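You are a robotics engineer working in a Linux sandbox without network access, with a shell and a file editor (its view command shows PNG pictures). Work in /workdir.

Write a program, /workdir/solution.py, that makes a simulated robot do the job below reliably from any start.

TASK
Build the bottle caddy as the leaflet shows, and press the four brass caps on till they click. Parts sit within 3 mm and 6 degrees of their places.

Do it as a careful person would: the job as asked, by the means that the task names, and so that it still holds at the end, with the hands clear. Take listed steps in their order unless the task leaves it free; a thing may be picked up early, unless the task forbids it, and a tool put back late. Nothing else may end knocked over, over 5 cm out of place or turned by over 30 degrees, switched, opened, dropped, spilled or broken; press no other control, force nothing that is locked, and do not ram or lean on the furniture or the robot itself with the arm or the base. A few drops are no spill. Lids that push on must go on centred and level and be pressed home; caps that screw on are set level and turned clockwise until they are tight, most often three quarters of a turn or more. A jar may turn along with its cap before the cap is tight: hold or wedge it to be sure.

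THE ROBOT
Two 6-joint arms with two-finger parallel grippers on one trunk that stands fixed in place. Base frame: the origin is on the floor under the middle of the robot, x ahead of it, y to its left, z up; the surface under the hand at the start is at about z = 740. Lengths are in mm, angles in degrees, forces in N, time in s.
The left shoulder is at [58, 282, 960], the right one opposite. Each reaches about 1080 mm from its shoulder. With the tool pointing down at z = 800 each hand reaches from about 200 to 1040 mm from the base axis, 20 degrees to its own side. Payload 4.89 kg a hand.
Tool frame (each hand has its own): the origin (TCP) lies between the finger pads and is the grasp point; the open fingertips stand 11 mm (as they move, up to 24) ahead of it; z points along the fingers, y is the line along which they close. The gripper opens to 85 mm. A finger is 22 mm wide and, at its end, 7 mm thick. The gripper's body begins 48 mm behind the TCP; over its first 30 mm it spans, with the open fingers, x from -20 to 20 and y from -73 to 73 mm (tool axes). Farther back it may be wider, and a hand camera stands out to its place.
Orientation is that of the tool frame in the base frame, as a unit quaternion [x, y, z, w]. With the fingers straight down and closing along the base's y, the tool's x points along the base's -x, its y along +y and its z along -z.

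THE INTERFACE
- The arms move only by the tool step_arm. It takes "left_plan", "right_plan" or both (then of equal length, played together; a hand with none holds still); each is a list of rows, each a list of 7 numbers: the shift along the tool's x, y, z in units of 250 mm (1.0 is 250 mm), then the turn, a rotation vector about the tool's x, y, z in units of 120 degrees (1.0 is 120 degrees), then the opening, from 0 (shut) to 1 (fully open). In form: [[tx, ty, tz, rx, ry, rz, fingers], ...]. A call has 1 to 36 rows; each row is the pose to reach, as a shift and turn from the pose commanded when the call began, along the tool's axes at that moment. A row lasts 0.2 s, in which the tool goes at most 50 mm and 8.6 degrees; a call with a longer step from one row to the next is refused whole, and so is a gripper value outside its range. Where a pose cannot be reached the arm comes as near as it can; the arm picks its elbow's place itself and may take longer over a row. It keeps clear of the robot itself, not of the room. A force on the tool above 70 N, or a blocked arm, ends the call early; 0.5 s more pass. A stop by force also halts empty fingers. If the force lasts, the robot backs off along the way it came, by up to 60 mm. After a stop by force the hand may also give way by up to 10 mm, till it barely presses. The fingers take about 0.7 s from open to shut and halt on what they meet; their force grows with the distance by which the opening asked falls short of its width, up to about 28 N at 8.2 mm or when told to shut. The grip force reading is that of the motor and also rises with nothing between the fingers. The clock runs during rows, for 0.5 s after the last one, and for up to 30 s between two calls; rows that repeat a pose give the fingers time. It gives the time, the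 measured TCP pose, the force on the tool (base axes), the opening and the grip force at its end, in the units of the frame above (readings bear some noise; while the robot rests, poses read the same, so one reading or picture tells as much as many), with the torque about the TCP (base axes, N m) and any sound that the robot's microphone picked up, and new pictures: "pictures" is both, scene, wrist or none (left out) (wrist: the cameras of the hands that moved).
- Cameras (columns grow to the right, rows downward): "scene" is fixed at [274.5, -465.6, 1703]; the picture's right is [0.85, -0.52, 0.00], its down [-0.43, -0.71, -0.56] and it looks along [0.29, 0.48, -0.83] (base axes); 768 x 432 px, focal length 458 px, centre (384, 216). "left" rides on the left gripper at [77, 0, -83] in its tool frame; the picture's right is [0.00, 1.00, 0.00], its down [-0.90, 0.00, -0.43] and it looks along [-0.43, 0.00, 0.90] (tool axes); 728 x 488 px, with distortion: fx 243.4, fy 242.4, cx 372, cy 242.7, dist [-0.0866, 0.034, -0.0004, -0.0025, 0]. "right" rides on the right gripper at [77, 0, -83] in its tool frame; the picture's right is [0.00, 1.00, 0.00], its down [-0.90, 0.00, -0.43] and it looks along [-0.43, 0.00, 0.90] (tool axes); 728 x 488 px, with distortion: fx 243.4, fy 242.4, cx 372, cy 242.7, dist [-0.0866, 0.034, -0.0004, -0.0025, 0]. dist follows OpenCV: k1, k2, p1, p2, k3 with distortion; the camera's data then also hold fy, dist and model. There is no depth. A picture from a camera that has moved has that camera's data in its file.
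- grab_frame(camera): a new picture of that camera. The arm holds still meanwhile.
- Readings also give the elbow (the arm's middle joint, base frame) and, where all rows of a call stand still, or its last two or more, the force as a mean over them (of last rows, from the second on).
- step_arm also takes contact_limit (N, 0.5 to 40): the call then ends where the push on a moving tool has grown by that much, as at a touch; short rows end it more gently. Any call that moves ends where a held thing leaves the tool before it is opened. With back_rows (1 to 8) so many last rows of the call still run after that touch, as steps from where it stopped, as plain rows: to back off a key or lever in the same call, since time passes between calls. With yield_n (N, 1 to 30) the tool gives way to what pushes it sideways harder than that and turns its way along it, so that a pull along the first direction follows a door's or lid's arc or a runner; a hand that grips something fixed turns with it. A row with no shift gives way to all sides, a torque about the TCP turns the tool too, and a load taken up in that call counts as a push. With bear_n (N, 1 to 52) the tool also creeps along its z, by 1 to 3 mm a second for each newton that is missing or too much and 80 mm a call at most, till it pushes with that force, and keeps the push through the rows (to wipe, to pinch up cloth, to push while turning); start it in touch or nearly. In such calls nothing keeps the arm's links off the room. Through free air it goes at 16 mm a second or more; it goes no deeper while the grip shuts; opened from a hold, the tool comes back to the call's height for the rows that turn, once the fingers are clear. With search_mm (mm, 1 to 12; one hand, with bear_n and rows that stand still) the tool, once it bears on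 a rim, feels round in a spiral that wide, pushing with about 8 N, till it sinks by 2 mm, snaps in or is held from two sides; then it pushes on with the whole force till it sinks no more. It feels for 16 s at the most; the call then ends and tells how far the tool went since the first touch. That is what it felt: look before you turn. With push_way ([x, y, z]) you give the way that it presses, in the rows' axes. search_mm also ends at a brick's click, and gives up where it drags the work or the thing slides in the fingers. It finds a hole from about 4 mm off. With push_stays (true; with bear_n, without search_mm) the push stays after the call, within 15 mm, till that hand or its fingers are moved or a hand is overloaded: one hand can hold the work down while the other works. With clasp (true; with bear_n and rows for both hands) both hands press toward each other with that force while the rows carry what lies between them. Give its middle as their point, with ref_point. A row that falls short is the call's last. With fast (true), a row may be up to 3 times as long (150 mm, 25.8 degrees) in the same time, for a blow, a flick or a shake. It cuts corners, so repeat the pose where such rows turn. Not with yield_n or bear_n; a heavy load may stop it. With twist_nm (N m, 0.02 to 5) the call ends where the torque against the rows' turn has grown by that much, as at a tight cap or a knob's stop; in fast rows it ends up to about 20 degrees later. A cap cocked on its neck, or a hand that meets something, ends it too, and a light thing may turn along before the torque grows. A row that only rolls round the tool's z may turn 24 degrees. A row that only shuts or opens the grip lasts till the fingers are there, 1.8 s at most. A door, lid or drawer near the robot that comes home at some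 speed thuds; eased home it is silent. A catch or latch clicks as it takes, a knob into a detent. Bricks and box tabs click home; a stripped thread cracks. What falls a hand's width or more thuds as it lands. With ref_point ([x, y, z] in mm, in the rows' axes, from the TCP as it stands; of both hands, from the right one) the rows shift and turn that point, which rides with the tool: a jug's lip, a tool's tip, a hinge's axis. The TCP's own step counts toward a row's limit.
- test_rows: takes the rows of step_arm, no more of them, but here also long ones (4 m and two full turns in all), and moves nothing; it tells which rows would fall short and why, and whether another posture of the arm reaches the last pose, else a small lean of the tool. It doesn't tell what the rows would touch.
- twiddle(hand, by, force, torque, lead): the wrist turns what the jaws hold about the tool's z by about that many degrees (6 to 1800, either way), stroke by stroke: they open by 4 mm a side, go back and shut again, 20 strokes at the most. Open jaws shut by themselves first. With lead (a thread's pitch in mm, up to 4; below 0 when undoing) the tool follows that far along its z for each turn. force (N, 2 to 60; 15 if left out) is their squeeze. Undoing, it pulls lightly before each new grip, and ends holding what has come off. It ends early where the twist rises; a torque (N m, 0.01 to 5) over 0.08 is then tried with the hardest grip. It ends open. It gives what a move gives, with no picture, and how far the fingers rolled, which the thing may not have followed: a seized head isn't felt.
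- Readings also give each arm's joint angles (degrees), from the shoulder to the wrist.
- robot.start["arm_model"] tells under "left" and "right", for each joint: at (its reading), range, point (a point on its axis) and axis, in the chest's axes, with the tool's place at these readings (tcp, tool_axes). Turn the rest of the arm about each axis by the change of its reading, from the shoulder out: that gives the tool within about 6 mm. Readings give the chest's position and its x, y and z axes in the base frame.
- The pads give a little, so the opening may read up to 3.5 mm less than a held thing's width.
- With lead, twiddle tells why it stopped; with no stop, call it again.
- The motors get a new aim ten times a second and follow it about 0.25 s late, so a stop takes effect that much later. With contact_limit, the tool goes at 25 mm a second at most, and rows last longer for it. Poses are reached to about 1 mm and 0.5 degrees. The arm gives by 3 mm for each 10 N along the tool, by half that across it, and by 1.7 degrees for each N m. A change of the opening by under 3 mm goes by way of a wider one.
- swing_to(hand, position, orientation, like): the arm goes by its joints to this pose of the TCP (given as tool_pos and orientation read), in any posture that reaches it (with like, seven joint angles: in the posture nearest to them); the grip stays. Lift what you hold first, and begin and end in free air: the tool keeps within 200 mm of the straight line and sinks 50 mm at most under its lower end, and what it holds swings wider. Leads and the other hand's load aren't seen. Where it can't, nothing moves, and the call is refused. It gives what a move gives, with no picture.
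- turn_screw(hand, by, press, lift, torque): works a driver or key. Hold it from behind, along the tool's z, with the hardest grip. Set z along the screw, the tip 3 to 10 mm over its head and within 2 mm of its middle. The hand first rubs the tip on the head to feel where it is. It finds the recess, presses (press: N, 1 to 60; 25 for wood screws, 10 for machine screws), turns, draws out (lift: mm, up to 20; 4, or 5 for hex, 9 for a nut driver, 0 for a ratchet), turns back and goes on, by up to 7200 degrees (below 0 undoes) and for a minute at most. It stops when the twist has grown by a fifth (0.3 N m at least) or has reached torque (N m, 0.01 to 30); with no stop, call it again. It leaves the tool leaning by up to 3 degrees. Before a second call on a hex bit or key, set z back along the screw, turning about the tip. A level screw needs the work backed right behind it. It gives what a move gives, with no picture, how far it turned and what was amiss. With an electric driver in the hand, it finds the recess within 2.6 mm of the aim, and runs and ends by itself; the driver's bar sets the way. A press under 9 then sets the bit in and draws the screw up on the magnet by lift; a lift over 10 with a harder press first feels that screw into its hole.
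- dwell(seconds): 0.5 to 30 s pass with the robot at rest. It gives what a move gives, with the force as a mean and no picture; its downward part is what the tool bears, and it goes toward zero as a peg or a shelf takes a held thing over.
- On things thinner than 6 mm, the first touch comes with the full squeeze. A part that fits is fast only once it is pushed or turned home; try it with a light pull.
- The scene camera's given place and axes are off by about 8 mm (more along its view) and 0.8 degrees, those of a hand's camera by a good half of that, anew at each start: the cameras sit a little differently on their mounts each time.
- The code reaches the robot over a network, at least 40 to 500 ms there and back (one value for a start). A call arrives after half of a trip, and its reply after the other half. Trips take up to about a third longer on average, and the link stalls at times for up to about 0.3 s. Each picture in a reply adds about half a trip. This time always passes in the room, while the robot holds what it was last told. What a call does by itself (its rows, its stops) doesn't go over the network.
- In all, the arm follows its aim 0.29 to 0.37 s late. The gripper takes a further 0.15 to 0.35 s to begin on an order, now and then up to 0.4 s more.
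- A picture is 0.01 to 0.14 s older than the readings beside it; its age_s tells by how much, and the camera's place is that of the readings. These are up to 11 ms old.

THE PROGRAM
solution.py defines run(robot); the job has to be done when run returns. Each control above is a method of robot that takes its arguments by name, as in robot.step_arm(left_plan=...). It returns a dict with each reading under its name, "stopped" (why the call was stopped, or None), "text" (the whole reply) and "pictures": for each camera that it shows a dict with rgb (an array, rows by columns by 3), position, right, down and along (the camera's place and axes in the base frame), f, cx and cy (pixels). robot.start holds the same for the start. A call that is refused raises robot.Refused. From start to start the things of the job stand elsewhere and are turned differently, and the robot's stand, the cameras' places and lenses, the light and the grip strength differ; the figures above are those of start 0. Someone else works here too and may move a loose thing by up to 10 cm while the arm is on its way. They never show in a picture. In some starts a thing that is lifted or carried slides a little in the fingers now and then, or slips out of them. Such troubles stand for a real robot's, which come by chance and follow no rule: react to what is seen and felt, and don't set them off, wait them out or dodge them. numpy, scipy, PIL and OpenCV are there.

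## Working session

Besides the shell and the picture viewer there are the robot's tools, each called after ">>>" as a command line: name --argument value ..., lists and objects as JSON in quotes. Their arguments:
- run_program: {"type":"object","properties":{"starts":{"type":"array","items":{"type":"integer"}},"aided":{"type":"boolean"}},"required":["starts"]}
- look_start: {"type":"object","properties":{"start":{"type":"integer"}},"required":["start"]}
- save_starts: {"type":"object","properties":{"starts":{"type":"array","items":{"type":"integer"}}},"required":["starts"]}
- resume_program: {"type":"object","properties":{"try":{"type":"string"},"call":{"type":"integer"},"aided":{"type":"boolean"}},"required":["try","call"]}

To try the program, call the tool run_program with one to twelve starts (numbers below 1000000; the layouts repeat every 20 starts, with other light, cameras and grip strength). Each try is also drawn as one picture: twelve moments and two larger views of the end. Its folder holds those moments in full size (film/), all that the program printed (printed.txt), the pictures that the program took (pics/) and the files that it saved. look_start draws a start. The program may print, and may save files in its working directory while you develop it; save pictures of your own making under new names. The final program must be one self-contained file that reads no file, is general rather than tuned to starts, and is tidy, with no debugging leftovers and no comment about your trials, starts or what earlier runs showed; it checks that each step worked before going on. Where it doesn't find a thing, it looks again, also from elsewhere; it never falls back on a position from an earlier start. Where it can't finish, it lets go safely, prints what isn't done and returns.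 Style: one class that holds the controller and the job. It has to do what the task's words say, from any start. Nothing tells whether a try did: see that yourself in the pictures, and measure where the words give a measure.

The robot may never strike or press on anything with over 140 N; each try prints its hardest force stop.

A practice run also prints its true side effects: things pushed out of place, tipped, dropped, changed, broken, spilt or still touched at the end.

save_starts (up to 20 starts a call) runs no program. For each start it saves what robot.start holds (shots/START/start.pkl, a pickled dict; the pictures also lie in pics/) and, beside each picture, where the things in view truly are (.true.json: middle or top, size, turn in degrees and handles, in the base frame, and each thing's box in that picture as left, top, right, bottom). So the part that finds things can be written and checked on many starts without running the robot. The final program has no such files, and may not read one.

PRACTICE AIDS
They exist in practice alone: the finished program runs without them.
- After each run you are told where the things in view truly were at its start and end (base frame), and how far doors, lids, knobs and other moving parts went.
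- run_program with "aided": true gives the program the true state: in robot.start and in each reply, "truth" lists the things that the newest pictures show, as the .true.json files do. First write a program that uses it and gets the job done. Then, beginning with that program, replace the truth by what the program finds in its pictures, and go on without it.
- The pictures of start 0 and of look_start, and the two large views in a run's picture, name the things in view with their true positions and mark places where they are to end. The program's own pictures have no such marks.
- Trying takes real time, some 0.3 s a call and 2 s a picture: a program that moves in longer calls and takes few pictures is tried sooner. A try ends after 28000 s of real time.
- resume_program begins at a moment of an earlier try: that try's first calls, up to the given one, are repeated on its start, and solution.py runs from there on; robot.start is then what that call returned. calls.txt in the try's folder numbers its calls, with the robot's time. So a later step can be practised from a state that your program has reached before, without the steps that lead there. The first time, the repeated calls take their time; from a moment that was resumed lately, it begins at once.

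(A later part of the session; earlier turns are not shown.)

```bash
cd /workdir; cat src/b_vision.py
```

```text
# ---------------------------------------------------------------- pictures

CELL = 2.0
LINEAR = ((np.arange(256) / 255) ** 2.2).astype(np.float32)


def project(view, points, camera=None):
    """Pixels of points, and which of them lie inside the picture."""
    camera = view.camera if camera is None else camera
    local = (points - camera[:3, 3]) @ camera[:3, :3]
    depth = np.maximum(local[..., 2], 1e-3)
    x, y = np.clip(local[..., 0] / depth, -3, 3), np.clip(local[..., 1] / depth, -3, 3)
    k1, k2, p1, p2, k3 = view.dist
    r = x * x + y * y
    radial = 1 + r * (k1 + r * (k2 + r * k3))
    u = (x * radial + 2 * p1 * x * y + p2 * (r + 2 * x * x)) * view.focal[0] + view.centre[0]
    v = (y * radial + p1 * (r + 2 * y * y) + 2 * p2 * x * y) * view.focal[1] + view.centre[1]
    rows, columns = view.rgb.shape[:2]
    return np.stack([u, v], -1), (local[..., 2] > 20) & (u > 5) & (u < columns - 6) & (v > 5) & (v < rows - 6)


def sample(image, pixels):
    pixels = pixels.astype(np.float32)
    return cv2.remap(image, pixels[..., 0], pixels[..., 1], cv2.INTER_LINEAR, borderMode=cv2.BORDER_REPLICATE)


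def contour(view, cloud):
    """Points and directions along the silhouette of a convex cloud."""
    local = placed(inverse(view.camera), cloud)
    if local[:, 2].min() < 20:
        return np.zeros((0, 3)), np.zeros((0, 3))
    ring = cloud[ConvexHull(local[:, :2] / local[:, 2:], qhull_options="QJ").vertices]
    points, directions = along_edges(loop(ring), 1.5, 0.75)
    first = np.unique(np.round(points / 1.2), axis=0, return_index=True)[1]
    return points[first], directions[first]


def visible_edges(view, form, matrix, others):
    """Edge points of a shape that a view can show: their places, pixels and normals."""
    pieces = [(placed(matrix, form.points), form.directions @ matrix[:3, :3].T)]
    pieces += [contour(view, placed(matrix, cloud)) for cloud in form.rounds]
    points, directions = (np.concatenate(column) for column in zip(*pieces))
    keep = project(view, points)[1]
    eye = view.camera[:3, 3]
    for bodies, margin in ((bodies_of(form, matrix), -0.25), (view.hands, 1.5), (others, 0.8)):
        keep[keep] = ~hidden(eye, points[keep], bodies, margin)
    points, directions = points[keep], directions[keep]
    pixels = project(view, points)[0]
    tangents = project(view, points + directions)[0] - pixels
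    scale = np.linalg.norm(tangents, axis=1)
    normals = tangents[:, ::-1] * (-1, 1) / np.maximum(scale, 1e-6)[:, None]
    # Edges that run side by side within the blur cannot be told apart.
    i, j = cKDTree(pixels).query_pairs(6.0, output_type="ndarray").T
    apart = np.abs(((pixels[j] - pixels[i]) * normals[i]).sum(1))
    twins = (np.abs((normals[i] * normals[j]).sum(1)) > 0.95) & (apart > 1.0) & (apart < 3.2)
    keep = scale > 0.2
    keep[i[twins]] = keep[j[twins]] = False
    return SimpleNamespace(points=points[keep], pixels=pixels[keep], normals=normals[keep],
                           weights=np.minimum(1, scale[keep] * 1.5))


def steepness(view, edges, reach):
    """How fast the light changes across each edge point, every half pixel to either side,
    and the same as a contrast. A lens blurs light, so edges are placed in linear values."""
    steps = np.arange(-reach - 2, reach + 2.1, 0.5)
    across = edges.pixels[:, None] + steps[:, None] * edges.normals[:, None]
    sideways = (edges.normals[:, ::-1] * (1, -1))[:, None]
    light = LINEAR[view.rgb]
    colours = sum(sample(light, across + k * sideways) for k in (-1.2, 0, 1.2)) / 3
    change = 2 * np.linalg.norm(gaussian_filter1d(colours, 1.6, axis=1, order=1), axis=2)
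    return steps, change, 50 * change / (0.012 + gaussian_filter1d(colours.mean(2), 4, axis=1))


def nearest_edge(steps, change, steep, reach):
    """For each profile, where its best edge within reach lies, and how distinct that is (0 to 1)."""
    peaks = np.zeros(change.shape, bool)
    peaks[:, 1:-1] = (change[:, 1:-1] >= change[:, :-2]) & (change[:, 1:-1] > change[:, 2:])
    merit = peaks * (np.abs(steps) <= reach) * np.minimum(steep, 30) * np.exp(-0.5 * (steps / reach) ** 2)
    rows, best = np.arange(len(steep)), merit.argmax(1).clip(1, len(steps) - 2)
    before, top, after = (change[rows, best + k] for k in (-1, 0, 1))
    place = steps[best] + np.clip(0.25 * (before - after) / np.minimum(before - 2 * top + after, -1e-9), -0.3, 0.3)
    return place, np.clip((steep[rows, best] - 3) / 10, 0, 1) * (merit[rows, best] > 0)


def leverage(view, edges, pivot):
    """Pixels by which each edge point moves across its edge, for each mm and degree about a pivot."""
    local = placed(inverse(pivot), edges.points)
    moved = [project(view, placed(pivot @ nudge(0.05 * axis), local))[0] for axis in np.eye(6)]
    return np.stack([((pixels - edges.pixels) * edges.normals).sum(1) / 0.05 for pixels in moved], 1)


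def robust_step(levers, errors, weights, prior, pull, scale):
    """A least squares step that disregards outliers."""
    step = np.zeros(levers.shape[1])
    for _ in range(6):
        trust = weights / (1 + ((errors - levers @ step) / scale) ** 2)
        information = levers.T @ (levers * trust[:, None]) + np.diag(prior)
        step = np.linalg.solve(information, levers.T @ (trust * errors) + prior * pull)
    return step


def best_shift(levers, steep, weights, centre, spread):
    """The change of pose, within twice its spread, that lays most edge points on edges."""
    merit = np.minimum(steep / 20, 1)
    merit = (merit - 0.6 * gaussian_filter1d(merit, 7, axis=1)) * weights[:, None]
    random = np.random.default_rng(0)
    rows, middle = np.arange(len(merit)), merit.shape[1] // 2
    tries = np.r_[[np.zeros(6)], centre + random.uniform(-2, 2, (3000, 6)) * spread]
    for share in (0.25, 0.1, 0.04, 0.0):
        columns = np.clip(np.rint(2 * tries @ levers.T).astype(int) + middle, 0, 2 * middle)
        scores = merit[rows, columns].sum(1) * np.exp(-0.015 * (((tries - centre) / spread) ** 2).sum(1))
        best = tries[np.argsort(-scores)[:30]]
        tries = np.r_[best, best.repeat(20, 0) + random.normal(0, share, (600, 6)) * spread]
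    return best[0]


def fit(views, form, guess, spread, others=(), pivot=None):
    """Fits a shape's pose to the edges in some views.

    spread says how far off the guess may be, in shifts and turns about the pivot (else about the
    guess). The result has the pose, how many edge points should show, and as its support the share
    of them that do; that is cut where the last view, or the edges across one axis, do much worse.
    """
    pivot = guess if pivot is None else pivot
    spread = np.maximum(np.asarray(spread, float), 1e-3)
    rest, delta = inverse(pivot) @ guess, np.zeros(6)
    for stage in ("wide", "wide", 2.5, 1.5, 1.5):
        frame = pivot @ nudge(delta)
        seen = [(view, visible_edges(view, form, frame @ rest, others)) for view in views]
        seen = [(view, edges) for view, edges in seen if len(edges.points)]
        if sum(len(edges.points) for _, edges in seen) < 8:
            return SimpleNamespace(pose=guess, count=0, support=0.0)
        levers = np.concatenate([leverage(view, edges, frame) for view, edges in seen])
        weights = np.concatenate([edges.weights * view.weight for view, edges in seen])
        reach = stage
        if stage == "wide":
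            reach = int(np.clip(2 * np.percentile(np.linalg.norm(levers * spread, axis=1), 90), 3, 40))
        profiles = [steepness(view, edges, reach) for view, edges in seen]
        steps, change, steep = profiles[0][0], *(np.concatenate([each[k] for each in profiles]) for k in (1, 2))
        if stage == "wide":
            some = slice(None, None, len(steep) // 700 + 1)
            step = best_shift(levers[some], steep[some], weights[some], -delta, spread)
        else:
            errors, clear = nearest_edge(steps, change, steep, reach)
            step = robust_step(levers, errors, 0.5 * weights * clear, spread ** -2, -delta, 0.5)
        delta = offset(pivot, frame @ nudge(step))
    met = np.minimum(1, 2 * clear) * (np.abs(errors - levers @ step) < 0.9)
    newest = weights * (np.arange(len(weights)) >= len(weights) - len(seen[-1][1].points))
    bearing = weights * levers[:, :2].T ** 2 / ((levers[:, :3] ** 2).sum(1) + 1e-9)
    overall, newest, *sides = (share @ met / (share.sum() + 1e-9) for share in (weights, newest, *bearing))
    return SimpleNamespace(pose=pivot @ nudge(delta) @ rest, count=weights.sum(),
                           support=min(overall, newest + 0.15, min(sides) + 0.2))


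def clearest(views, points, others, count):
    """The views that show most of some points, and from nearest; the best comes last."""
    points = points[::len(points) // 60 + 1]

    def merit(view):
        eye = view.camera[:3, 3]
        shown = project(view, points)[1] & ~hidden(eye, points, view.hands + others, 0)
        return shown.mean() ** 3 / length(points.mean(0) - eye)

    return sorted(views, key=merit)[-count:]


def calibrate(views, base, others=()):
    """Finds how a camera sits on its hand, and the base's pose, from views of the base."""
    change = np.zeros(10)
    prior = np.array([4, 4, 5, 0.6, 0.6, 0.6, 20, 20, 10, 10.0]) ** -2
    for reach in (24, 18, 14, 9, 6, 4, 2.5, 1.5, 1.5):
        mount, matrix = MOUNT @ nudge(change[:6]), base @ pose(change[6:9], change[9])
        rows = []
        for view in views:
            view.camera = view.tool @ mount
            edges = visible_edges(view, SHAPES["base"], matrix, others)
            if len(edges.points):
                errors, clear = nearest_edge(*steepness(view, edges, reach), reach)
                levers = np.c_[-leverage(view, edges, view.camera), leverage(view, edges, matrix)[:, [0, 1, 2, 5]]]
                rows.append((levers, errors, edges.weights * clear, edges.weights))
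        levers, errors, trust, _ = (np.concatenate(column) for column in zip(*rows))
        step = robust_step(levers, errors, 0.5 * trust, prior, -change, max(0.4, reach / 5))
        change += step
    supports = [trust @ (np.abs(errors - levers @ step) < 0.9) / weights.sum() for levers, errors, trust, weights in rows]
    return SimpleNamespace(mount=MOUNT @ nudge(change[:6]), pose=base @ pose(change[6:9], change[9]), supports=supports)


def from_above(view, area, height, others=()):
    """A view redrawn as a map of a level plane, rows along x, and where that map holds."""
    x, y = np.meshgrid(np.arange(*area[0], CELL), np.arange(*area[1], CELL), indexing="ij")
    points = np.stack([x, y, np.full(x.shape, height)], -1)
    pixels, known = project(view, points)
    coarse = points[::3, ::3]
    eye = view.camera[:3, 3]
    covered = hidden(eye, coarse.reshape(-1, 3), view.hands, 4) | hidden(eye, coarse.reshape(-1, 3), others, 2)
    covered = cv2.dilate(covered.reshape(coarse.shape[:2]).astype(np.uint8), np.ones((2, 2), np.uint8), anchor=(0, 0))
    known &= covered.repeat(3, 0).repeat(3, 1)[:x.shape[0], :x.shape[1]] == 0
    known &= np.linalg.norm(points - eye, axis=-1) < 2.2 * (eye[2] - height)
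    return sample(view.rgb, pixels).astype(np.float32), known


def tint_map(views, area, height, others=(), channel=0):
    """How much redder (channel 0) or greener (1) than blue each spot of a level plane is, in the view that
    shows it least so: the table is grey, and what stands on that spot looks tinted from everywhere."""
    layers = []
    for view in views:
        colours, known = from_above(view, area, height, others)
        layers.append(np.where(known, (colours[..., channel] - colours[..., 2]) / (colours.sum(2) + 30), np.inf))
    tint = np.min(layers, 0)
    known = np.isfinite(tint)
    grey = np.percentile(tint[known], 30) if known.any() else 0
    return np.where(known, tint - grey, 0).astype(np.float32)


def white_map(views, area, height):
    """How much whiter than the table each spot of a level plane is in most views, on the scale of a tint."""
    layers = []
    for view in views:
        colours, known = from_above(view, area, height)
        if known.sum() > 5000:
            white = colours.min(2)
            layers.append(np.ma.masked_where(~known, white / (np.median(white[known]) + 1) - 1))
    return 0.4 * np.ma.median(np.ma.stack(layers), 0).filled(0).astype(np.float32)


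def peaks(scores, count, apart):
    """The cells with the best scores, some way apart, as far as they stand out."""
    scores, cells = scores.copy(), []
    while len(cells) < count and scores.max() > 0.04:
        cells.append(np.unravel_index(scores.argmax(), scores.shape))
        cv2.circle(scores, (int(cells[-1][1]), int(cells[-1][0])), int(apart / CELL), -1, -1)
    return cells


def rectangles(tint, area, size, count):
    """The likeliest places and turns of a tinted rectangle with grey all round it."""
    long, wide = (max(1, int(side / CELL / 2)) for side in size)
    rows, columns = tint.shape
    span = int(np.hypot(rows, columns)) + 1
    best, best_yaw = np.full(tint.shape, -1, np.float32), np.zeros(tint.shape)
    for yaw in range(0, 180, 3):
        turn = cv2.getRotationMatrix2D((columns / 2, rows / 2), -yaw, 1)
        turn[:, 2] += ((span - columns) / 2, (span - rows) / 2)
        turned = cv2.warpAffine(np.clip(tint, 0, 0.2), turn, (span, span))

        def patches(half_long, half_wide, *offsets):
            means = cv2.blur(turned, (2 * half_wide + 1, 2 * half_long + 1))
            return [np.roll(means, shift, (0, 1)) for shift in offsets]

        piece, inner = long // 5 + 1, max(1, wide - 2)
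        inside = patches(piece, inner, *[(k, 0) for k in np.linspace(piece + 2 - long, long - piece - 2, 5).astype(int)])
        around = patches(long, 2, (0, -wide - 5), (0, wide + 5)) + patches(2, inner, (-long - 5, 0), (long + 5, 0))
        scores = (np.min(inside, 0) + np.mean(inside, 0)) / 2 - np.mean(around, 0)
        scores = cv2.warpAffine(scores, turn, (columns, rows), flags=cv2.WARP_INVERSE_MAP | cv2.INTER_LINEAR)
        best_yaw[scores > best] = yaw
        best = np.maximum(best, scores)
    return [(area[0][0] + CELL * i, area[1][0] + CELL * j, best_yaw[i, j]) for i, j in peaks(best, count, 20)]


def discs(tint, area, radius, count):
    """The likeliest places of a tinted disc with grey all round it."""
    distance = CELL * np.hypot(*np.mgrid[-12:13, -12:13])
    inside, around = distance < radius - 2, (distance > radius + 5) & (distance < radius + 12)
    scores = cv2.filter2D(tint, -1, (inside / inside.sum() - around / around.sum()).astype(np.float32))
    return [(area[0][0] + CELL * i, area[1][0] + CELL * j, 0) for i, j in peaks(scores, count, 20)]


def candidates(kind, views, area, others):
    """Poses on the table at which a kind of thing may stand, the likeliest first."""
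    if kind == "leaflet":
        places = rectangles(white_map(views, area, TABLE + 8), area, (420, 16), 4)
        return [pose((x, y, TABLE), yaw - 90) @ pose((-8, 0, 0)) for x, y, yaw in places]
    if kind == "cap":
        places = discs(tint_map(views, area, TABLE + 9, others, 1), area, CAP_RADIUS, 7)
    else:
        size = np.ptp(SHAPES[kind].skin, axis=0)
        places = rectangles(tint_map(views, area, TABLE + size[2] / 2, others), area, size[:2], 6)
    return [pose((x, y, TABLE - SHAPES[kind].skin[:, 2].min()), yaw) for x, y, yaw in places]
```

```bash
cd /workdir; cat src/b2_design.py; cat src/b3_stray.py
```

```text
# ---------------------------------------------------------------- the leaflet's design

CORNERS = [(i * POST_X, j * POST_Y) for i, j in SQUARE]

# How the kit is packed.
BOARDS = ("divider", "divider", "short side", "short side", "long side", "long side", "handle")
STOCK = {"rack": [(kind, pose((37 * (k - 3), 0, 10), 90)) for k, kind in enumerate(BOARDS)],
         "stand": [("post", pose((60 * k - 90, 0, 20))) for k in range(4)]}

# The steps in their order, and where on the base the parts of each go.
SEATS = {
    "divider": [pose((side * DIVIDER_X, 0, -GROOVE_DEPTH), 90) for side in (-1, 1)],
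    "post": [pose((x, y, 0), 90 * k) for k, (x, y) in enumerate(CORNERS)],
    "long side": [pose((0, side * POST_Y, 0)) for side in (-1, 1)],
    "short side": [pose((side * POST_X, 0, 0), 90) for side in (-1, 1)],
    "handle": [pose()],
    "long rail": [pose((0, side * POST_Y, POST_HEIGHT)) for side in (-1, 1)],
    "short rail": [pose((side * POST_X, 0, POST_HEIGHT), 90) for side in (-1, 1)],
    "cap": [pose((x, y, POST_HEIGHT + RAIL_HEIGHT)) for x, y in CORNERS],
}


def grasp_of(matrix, thickness, cost):
    """The hand's pose in a part's frame, what lies between the pads there, and how poor a hold that is."""
    return SimpleNamespace(pose=matrix, thickness=thickness, cost=cost)


def handling(thickness, place, heights, entry, zones, store=None, turns=(0, 180), symmetry=(0, 180)):
    """How a kind of part is held and fitted.

    It is taken to its seat by the usual grasps: from above, at some heights and at a place along it, from
    its middle toward the camera. entry is the height over the seat at which it meets its hole, groove or
    pin. It can be gripped and stored in each of the turns, and fits its seat in each turn of its symmetry.
    zones are the blocks of it, as a pose and a size, that can be pinched along their y in other ways.
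    """
    grasps = [grasp_of(pose(yaw=turn) @ hand_pose((-place, 0, height)), thickness, 0.3 * (height - min(heights)))
              for turn in turns for height in heights]
    return SimpleNamespace(thickness=thickness, grasps=grasps, entry=entry, zones=zones, store=store,
                           turns=[pose(yaw=turn) for turn in turns], symmetry=[pose(yaw=turn) for turn in symmetry])


def zone(height, long, thick, high):
    """A block with its middle at a height, for pinches across its thickness and, if the jaws span it, its height."""
    return [(pose((0, 0, height), roll=roll), size) for roll, size in ((0, (long, thick, high)), (90, (long, high, thick)))
            if size[1] < 80]


AROUND = range(0, 360, 30)
HANDLING = {
    "divider": handling(6, 0, (63, 73), GROOVE_DEPTH, zone(38.5, 152, 6, 77), "rack"),
    "post": handling(24, 0, [76], TENON, [(pose((0, 0, 45), yaw), (24, 24, 90)) for yaw in (0, 90)], "stand",
                     turns=(0, 90, 180, 270), symmetry=[0]),
    "long side": handling(6, 10, [75], POST_HEIGHT, zone(44.5, 220, 6, 89), "rack"),
    "short side": handling(6, 0, [75], POST_HEIGHT, zone(44.5, 146, 6, 89), "rack"),
    "handle": handling(9, 0, [166], 89, zone(44.5, 226, 9, 89) + zone(120, 150, 9, 60)[:1] + zone(188.5, 100, 9, 23), "rack"),
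    "long rail": handling(24, 15, [25.5], DOWEL_TOP - POST_HEIGHT, zone(8, 209, 24, 16)),
    "short rail": handling(24, 32, [25.5], DOWEL_TOP - POST_HEIGHT - 8, zone(8, 135, 24, 16)),
    "cap": handling(20, 0, [26], DOWEL_TOP - POST_HEIGHT - RAIL_HEIGHT,
                    [(pose((0, 0, 4), yaw), (10, 20, 13)) for yaw in range(0, 180, 15)]
                    + [(pose((0, 0, CAP_HEIGHT / 2), roll=90), (10, CAP_HEIGHT, 10))], turns=AROUND, symmetry=AROUND),
}
STORE_DEPTH = {"rack": 21.0, "stand": TENON, None: 0.0}

# How a part may be put down, the best first. A side is the same upside down. A cap that is gripped aslant
# is let go just above the table; one that cannot be righted at once is first moved or laid on its side.
UPSIDE_DOWN = pose((0, 0, 89), pitch=180)
STANCES = {"long side": [pose(), UPSIDE_DOWN], "short side": [pose(), UPSIDE_DOWN],
           "cap": [pose(), pose((0, 0, 7)), *(pose((0, 0, CAP_RADIUS + 2), pitch=90) @ pose(yaw=yaw) for yaw in AROUND),
                   pose((0, 0, CAP_HEIGHT), pitch=180)]}
MOST_TILT = 62.0
PAD = np.array(list(product(np.arange(-10, 11, 2), [0], np.arange(-35, 0, 2))), float)


def pinches(kind, *stances):
    """The grasps of a kind of part that suit some stances, each its pose and the level it rests on; the best first."""
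    form, found = SHAPES[kind], {}
    weight = 6e-6 * ConvexHull(form.corners).volume
    for frame, (long, thickness, high) in HANDLING[kind].zones:
        spots = [np.linspace(12 - size / 2, size / 2 - 12, int(size / 22)) if size > 48 else [0] if size > 12 else [-6, 0, 6]
                 for size in (long, high)]
        fingertips = box(11, thickness / 2 + 14, (0, 0))
        for pitch in range(0, 360, 15):
            tilts = np.array([tilt_of(matrix @ frame @ pose(pitch=pitch) @ DOWN) for matrix, _ in stances])
            for x, z, depth in product(*spots, (18, 4)) if tilts.max() < MOST_TILT else ():
                tip = frame @ backed(pose((x, 0, z), pitch=pitch), -depth)
                sunk = [floor + 1.5 - placed(matrix @ tip, fingertips)[:, 2].min() for matrix, floor in stances]
                tip = backed(tip, max(0, *(sunk / np.cos(np.radians(tilts)))))
                pad = placed(inverse(frame) @ tip, PAD)
                pad = placed(frame, pad[(np.abs(pad[:, 0]) < long / 2) & (np.abs(pad[:, 2]) < high / 2)])
                tool = backed(tip, finger_tip(thickness))
                if len(pad) > 8 and gap(placed(inverse(tool), form.skin), gripper_shape(opening_for(thickness)).solids) > 2:
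                    cost = ((50 + 0.6 * weight * length(pad.mean(0) - form.middle)) / np.sqrt(len(pad))
                            + 180 / max(8, depth_of(form, tool)) + (tilts ** 2).sum() / 900)
                    found[tuple((tool * (10, 10, 10, 1)).round().flat)] = [grasp_of(tool @ pose(yaw=yaw), thickness, cost) for yaw in (0, 180)]
    return sorted(sum(found.values(), []), key=lambda each: each.cost)


def opening_for(thickness, slack=14):
    return min(85, round(thickness + slack))


def can_meet(first, second):
    """Whether two hands can hold a part by two grasps at once, about at right angles, and come and go."""
    between = inverse(first.pose) @ second.pose
    if not 57 < tilt_of(between) < 117:
        return False
    one, other = (gripper_shape(opening_for(grasp.thickness)) for grasp in (first, second))
    return all(gap(placed(pose((0, 0, a)) @ backed(between, b), other.skin), one.solids, 6) >= 6
               for a, b in ((0, 0), (0, 25), (0, 50), (25, 0), (50, 0)))


def meeting_frame(left, right):
    """The frame midway between two hands in which both point down alike, each from its own side."""
    matrix = pose((left[:3, 3] + right[:3, 3]) / 2)
    y, z = unit(right[:3, 2] - left[:3, 2]), unit(-right[:3, 2] - left[:3, 2])
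    matrix[:3, :3] = np.c_[np.cross(y, z), y, z]
    return matrix


def cheapest(choices):
    return min((choice for choice in choices if choice.cost < np.inf), key=lambda choice: choice.cost, default=None)


ARM_RADIUS = 72.0
PARKED = {"left": hand_pose((420, 520, 1050)), "right": hand_pose((420, -520, 1050))}
SURVEY = {"left": [(520, 130), (720, 340), (560, 640), (450, 400)],
          "right": [(720, -380), (720, -90), (440, -90), (440, -380)]}
MEETINGS = [pose((480, y, z), yaw) for z in (1020, 1080, 1140) for y in (0, -150, 150) for yaw in (0, -30, 30)]
WORK_AREA = ((250, 1050), (-620, 660))
SEARCH = [np.array(spot) for spot in product((430, 700), (-380, -130, 120, 370))]

# A thing is gone, seen, or surely found where so much of its edges shows.
GONE, SEEN, SURE = 0.3, 0.45, 0.6


# ---------------------------------------------------------------- parts that lie anyhow

def rays(view, pixels):
    """Unit vectors from a camera through pixels."""
    lens = np.array([[view.focal[0], 0, view.centre[0]], [0, view.focal[1], view.centre[1]], [0, 0, 1]])
    flat = cv2.undistortPoints(pixels.reshape(-1, 1, 2).astype(float), lens, np.asarray(view.dist, float))[:, 0]
    return unit(np.c_[flat, np.ones(len(flat))] @ view.camera[:3, :3].T).reshape(*pixels.shape[:-1], 3)


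def strange_lines(view, known):
    """The straight outlines of wood in a picture that are not edges of the known things."""
    rgb = view.rgb.astype(np.float32)
    tint = cv2.GaussianBlur((rgb[..., 0] - rgb[..., 2]) / (rgb.sum(2) + 30), (0, 0), 0.7)
    wooden = cv2.dilate((tint > np.percentile(tint, 25) + 0.07).astype(np.float32), np.ones((5, 5)))
    detector = cv2.createLineSegmentDetector(cv2.LSD_REFINE_STD, 0.8, 0.6, 1.5)
    layers = (16 * np.sqrt(rgb.mean(2)), 100 + 400 * tint)
    ends = np.concatenate([detector.detect(np.clip(layer, 0, 255).astype(np.uint8))[0] for layer in layers]).reshape(-1, 2, 2)
    ends = ends[np.linalg.norm(ends[:, 1] - ends[:, 0], axis=1) > 9]
    pixels, shown = project(view, known.points)
    shown[shown] = ~hidden(view.camera[:3, 3], known.points[shown], known.solids, -0.25)
    along = ends[:, :1] + np.linspace(0.05, 0.95, 10)[:, None] * (ends[:, 1:] - ends[:, :1])
    explained = cKDTree(pixels[shown]).query(along)[0] < 3
    ends = ends[(explained.mean(1) < 0.75) & (sample(wooden, along).mean(1) > 0.7)]
    slopes = np.zeros((*tint.shape, 2), np.float32)
    for a, b in sorted(ends, key=lambda pair: length(pair[1] - pair[0])):
        cv2.line(slopes, *(tuple(np.rint(16 * end).astype(int).tolist()) for end in (a, b)), unit(b - a).tolist(), 2, shift=4)
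    sights = rays(view, ends)
    return SimpleNamespace(view=view, eye=view.camera[:3, 3], sights=sights, slopes=slopes,
                           normals=unit(np.cross(sights[:, 0], sights[:, 1])))


def crossings(first, second):
    """The stretches in the room that a line of one picture and a line of another may both show."""
    def cast(a, b):
        reach = (b.normals @ (b.eye - a.eye)) / (a.sights @ b.normals.T + 1e-12)
        return (a.eye + np.where(reach > 0, reach, np.nan)[..., None] * a.sights[:, :, None]).transpose(0, 2, 1, 3)

    ends = np.concatenate([cast(first, second), cast(second, first).transpose(1, 0, 2, 3)], 2)
    directions = np.cross(first.normals[:, None], second.normals)
    keep = (np.linalg.norm(directions, axis=2) > 0.25) & np.isfinite(ends).all((2, 3))
    ends, directions = ends[keep], unit(directions[keep])
    places = np.einsum("nkj,nj->nk", ends - ends[:, :1], directions)
    low, high = (np.sort(places.reshape(-1, 2, 2), 2)[..., k] for k in (0, 1))
    shared = np.c_[low.max(1), high.min(1)]
    keep = np.diff(shared)[:, 0] > np.maximum(10, 0.4 * (high - low).max(1))
    return (ends[:, :1] + shared[..., None] * directions[:, None])[keep]


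def strange_edges(views, known):
    """Edges in the room that several views agree on and that lie off the known things; the surest first."""
    lines = [strange_lines(view, known) for view in views]
    edges = np.concatenate([crossings(*pair) for pair in combinations(lines, 2)])
    edges = edges[(edges[..., 2].max(1) > TABLE + 3) & (edges[..., 2].min(1) > TABLE - 50) & (edges[..., 2].max(1) < TABLE + 330)]
    points = edges[:, :1] + np.linspace(0.1, 0.9, 5)[:, None] * (edges[:, 1:] - edges[:, :1])
    votes = np.zeros(len(edges))
    for each in lines:
        pixels, shown = project(each.view, points)
        columns, rows = np.rint(pixels * shown[..., None]).astype(int).transpose(2, 0, 1)
        agreed = np.abs((each.slopes[rows, columns] * unit(pixels[:, -1:] - pixels[:, :1])).sum(2)) > 0.996
        votes += (agreed & shown).mean(1)
    keep = votes > 2.5
    keep[keep] = [gap(along[2:3], known.solids) > 1 for along in points[keep]]
    edges, votes = edges[keep], votes[keep]
    order = np.argsort(-(votes - 2) * np.linalg.norm(edges[:, 1] - edges[:, 0], axis=1))
    return edges[order], votes[order]


def frame_on(start, end):
    """A pose at one point, with its x toward another."""
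    x, y, z = end - start
    return pose(start, np.degrees(np.arctan2(y, x)), -np.degrees(np.arctan2(z, np.hypot(x, y))))


def matches(form, edges, votes, known, count):
    """Poses of a shape that account for much of some edges in the room, the best first."""
    cloud, weights, leading = np.zeros((0, 3)), [], []
    for edge, vote in zip(edges[:600], votes):
        points = along_edges([edge], 5.0)[0]
        fresh = cKDTree(cloud).query(points)[0] > 3
        cloud, weights = np.r_[cloud, points[fresh]], weights + [min(vote - 2, 2)] * fresh.sum()
        if fresh.mean() > 0.4:
            leading.append(edge)
    low = form.points.min(0) - 16
    blank = np.ones(np.ceil((form.points.max(0) + 16 - low) / 1.5).astype(int), bool)
    blank[tuple(np.rint((form.points - low) / 1.5).astype(int).T)] = False
    distance = 1.5 * distance_transform_edt(blank)

    def merits(backs, blur):
        near = np.linalg.norm(cloud - inverse(backs[0])[:3, 3], axis=1) < 2 * length(blank.shape) * 1.5
        cells = np.rint((cloud[near] @ backs[:, :3, :3].transpose(0, 2, 1) + backs[:, None, :3, 3] - low) / 1.5).astype(int)
        apart = distance[tuple(np.clip(cells, 0, np.subtract(blank.shape, 1)).transpose(2, 0, 1))]
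        return np.exp(-0.5 * (apart / blur) ** 2) @ np.array(weights)[near]

    rolls, random = np.array([pose(roll=angle) for angle in range(0, 360, 5)]), np.random.default_rng(0)
    own = [edge[::way] for edge in form.edges for way in (1, -1) if length(edge[1] - edge[0]) > 20 and (edge[0] + edge[1])[0] > -1]
    middle = pose(form.middle)
    shakes = middle @ np.array([nudge(delta) for delta in random.normal(0, 1.2, (150, 6)) * (np.arange(150) > 0)[:, None]]) @ inverse(middle)
    results = []
    for edge, way in product(leading[:20], (1, -1)):
        fitting = np.array([frame_on(*each) for each in own if length(each[1] - each[0]) > length(edge[1] - edge[0]) - 8])
        if len(fitting):
            backs = (fitting[:, None] @ rolls).reshape(-1, 4, 4) @ inverse(frame_on(*edge[::way]))
            for back in backs[np.argsort(-merits(backs, 4))[:40]]:
                points = placed(inverse(back), form.skin[::5])
                if points[:, 2].min() > TABLE - 50 and gap(points, known.solids) > -8:
                    for blur in (4, 3, 2, 2):
                        scores = merits(shakes @ back, blur)
                        back = shakes[scores.argmax()] @ back
                    results.append((scores.max(), inverse(back)))
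                    break
    poses = []
    for _, matrix in sorted(results, key=lambda result: -result[0]):
        points = placed(matrix, form.solids[0].corners)
        if all(cKDTree(placed(other, form.solids[0].corners)).query(points)[0].mean() > 7 for other in poses):
            poses.append(matrix)
    return poses[:count]


def look_alikes(form):
    """The turns that lay the main body of a shape onto itself."""
    corners, middle = form.solids[0].corners, pose(form.middle)
    turns = [middle @ nudge(np.r_[0, 0, 0, turn]) @ inverse(middle) for turn in Rotation.create_group("O").as_rotvec(degrees=True)]
    return [turn for turn in turns if cKDTree(corners).query(placed(turn, corners))[0].max() < 1]


def laid_flat(form, matrix):
    """A pose, turned about the middle of the shape until the axis nearest to the vertical is upright."""
    axis = matrix[:3, np.abs(matrix[2, :3]).argmax()]
    turn = Rotation.align_vectors([0, 0, np.sign(axis[2])], axis)[0].as_rotvec(degrees=True)
    middle = pose(placed(matrix, form.middle))
    return middle @ nudge(np.r_[0, 0, 0, turn]) @ inverse(middle) @ matrix


def rested(kind, matrix):
    """A fitted pose, made level and set on the table where it nearly is so, and the right way up if that is all the same."""
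    form = SHAPES[kind]
    flat = laid_flat(form, matrix)
    if np.abs(placed(flat, form.corners) - placed(matrix, form.corners)).max() < (4 if kind == "cap" else 1.5):
        matrix = flat
    if "side" in kind and tilt_of(matrix) > 90:
        matrix = matrix @ UPSIDE_DOWN
    height = placed(matrix, form.corners)[:, 2].min() - TABLE
    return raised(matrix, -height) if abs(height) < 3 else matrix


def close_fit(views, form, guess, spread, others):
    """A fit to the clearest views that loses support if they show little of the shape."""
    found = fit(clearest(views, placed(guess, form.skin), others, 5), form, guess, spread, others, guess @ pose(form.middle))
    found.support *= min(1, found.count / len(form.points))
    return found


def best_fit(views, form, guesses, others):
    """The best of the fits from some guesses, with all freedom to turn. One that hovers or sinks into things loses support."""
    radii = np.array([np.linalg.norm(np.cross(form.corners - form.middle, axis), axis=1).max() for axis in np.eye(3)])
    fits = [close_fit(views, form, guess, np.r_[2, 2, 2, 150 / radii], others) for guess in guesses]
    for found in fits:
        found.support *= np.clip(1.03 - 0.012 * abs(clearance(placed(found.pose, form.skin), others)), 0.75, 1)
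    return max(fits, key=lambda found: found.support)


def stray_wood(views, form, known):
    """Fits of a wooden part that may lie anyhow."""
    guesses = matches(form, *strange_edges(views, known), known, 10)
    fits = [best_fit(views, form, [guess, laid_flat(form, guess)], known.solids) for guess in guesses]
    fits = sorted(fits, key=lambda found: -found.support)[:2]
    return [best_fit(views, form, [found.pose @ turn for turn in look_alikes(form)], known.solids) for found in fits]


def brass_spots(view):
    """Rays to the small brassy patches of a picture, and how much each stands out."""
    rgb = view.rgb.astype(np.float32)
    tint = (rgb[..., 1] - rgb[..., 2]) / (rgb.sum(2) + 30)
    spots = cv2.GaussianBlur(tint, (0, 0), 4) - cv2.GaussianBlur(tint, (0, 0), 11)
    rows, columns = np.nonzero(spots == cv2.dilate(spots, np.ones((15, 15))))
    best = np.argsort(-spots[rows, columns])[:25]
    return SimpleNamespace(eye=view.camera[:3, 3], sights=rays(view, np.c_[columns, rows][best]), strengths=spots[rows, columns][best])


def brass_places(views, known):
    """Points at which several views show something small and brassy, off the known things; the surest first."""
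    spots, points, places = [brass_spots(view) for view in views], [], []
    for a, b in combinations(spots, 2):
        across = np.cross(np.cross(a.sights[:, None], b.sights), b.sights)
        reach = (across @ (b.eye - a.eye)) / ((across * a.sights[:, None]).sum(2) + 1e-9)
        points.append((a.eye + reach[..., None] * a.sights[:, None])[reach > 50])
    points = np.concatenate(points)
    points = points[(points[:, 2] > TABLE + 2) & (points[:, 2] < TABLE + 160)]
    misses = [np.linalg.norm(np.cross((points - each.eye)[:, None], each.sights), axis=2) for each in spots]
    votes = sum((np.exp(-0.5 * (miss / 3.5) ** 2) * each.strengths).max(1) for miss, each in zip(misses, spots))
    for point in points[np.argsort(-votes)[:300]]:
        if all(length(point - other) > 15 for other in places) and 3 < clearance(point[None], known.solids) < 22:
            places.append(point)
    return places


def stray_caps(views, form, known):
    """Fits of a cap that may stand upright or upside down, or lie on its side."""
    fits = []
    for place in brass_places(views, known)[:3]:
        turns = [pose(), pose(pitch=180)] + [pose(yaw=yaw, pitch=90) for yaw in range(0, 360, 45)]
        guesses = [min((raised(pose(place) @ turn @ pose((0, 0, -9)), height) for height in range(-12, 6)),
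                       key=lambda guess: abs(clearance(placed(guess, form.corners), known.solids))) for turn in turns]
        fits.append(best_fit(views, form, guesses, known.solids))
    return fits
```

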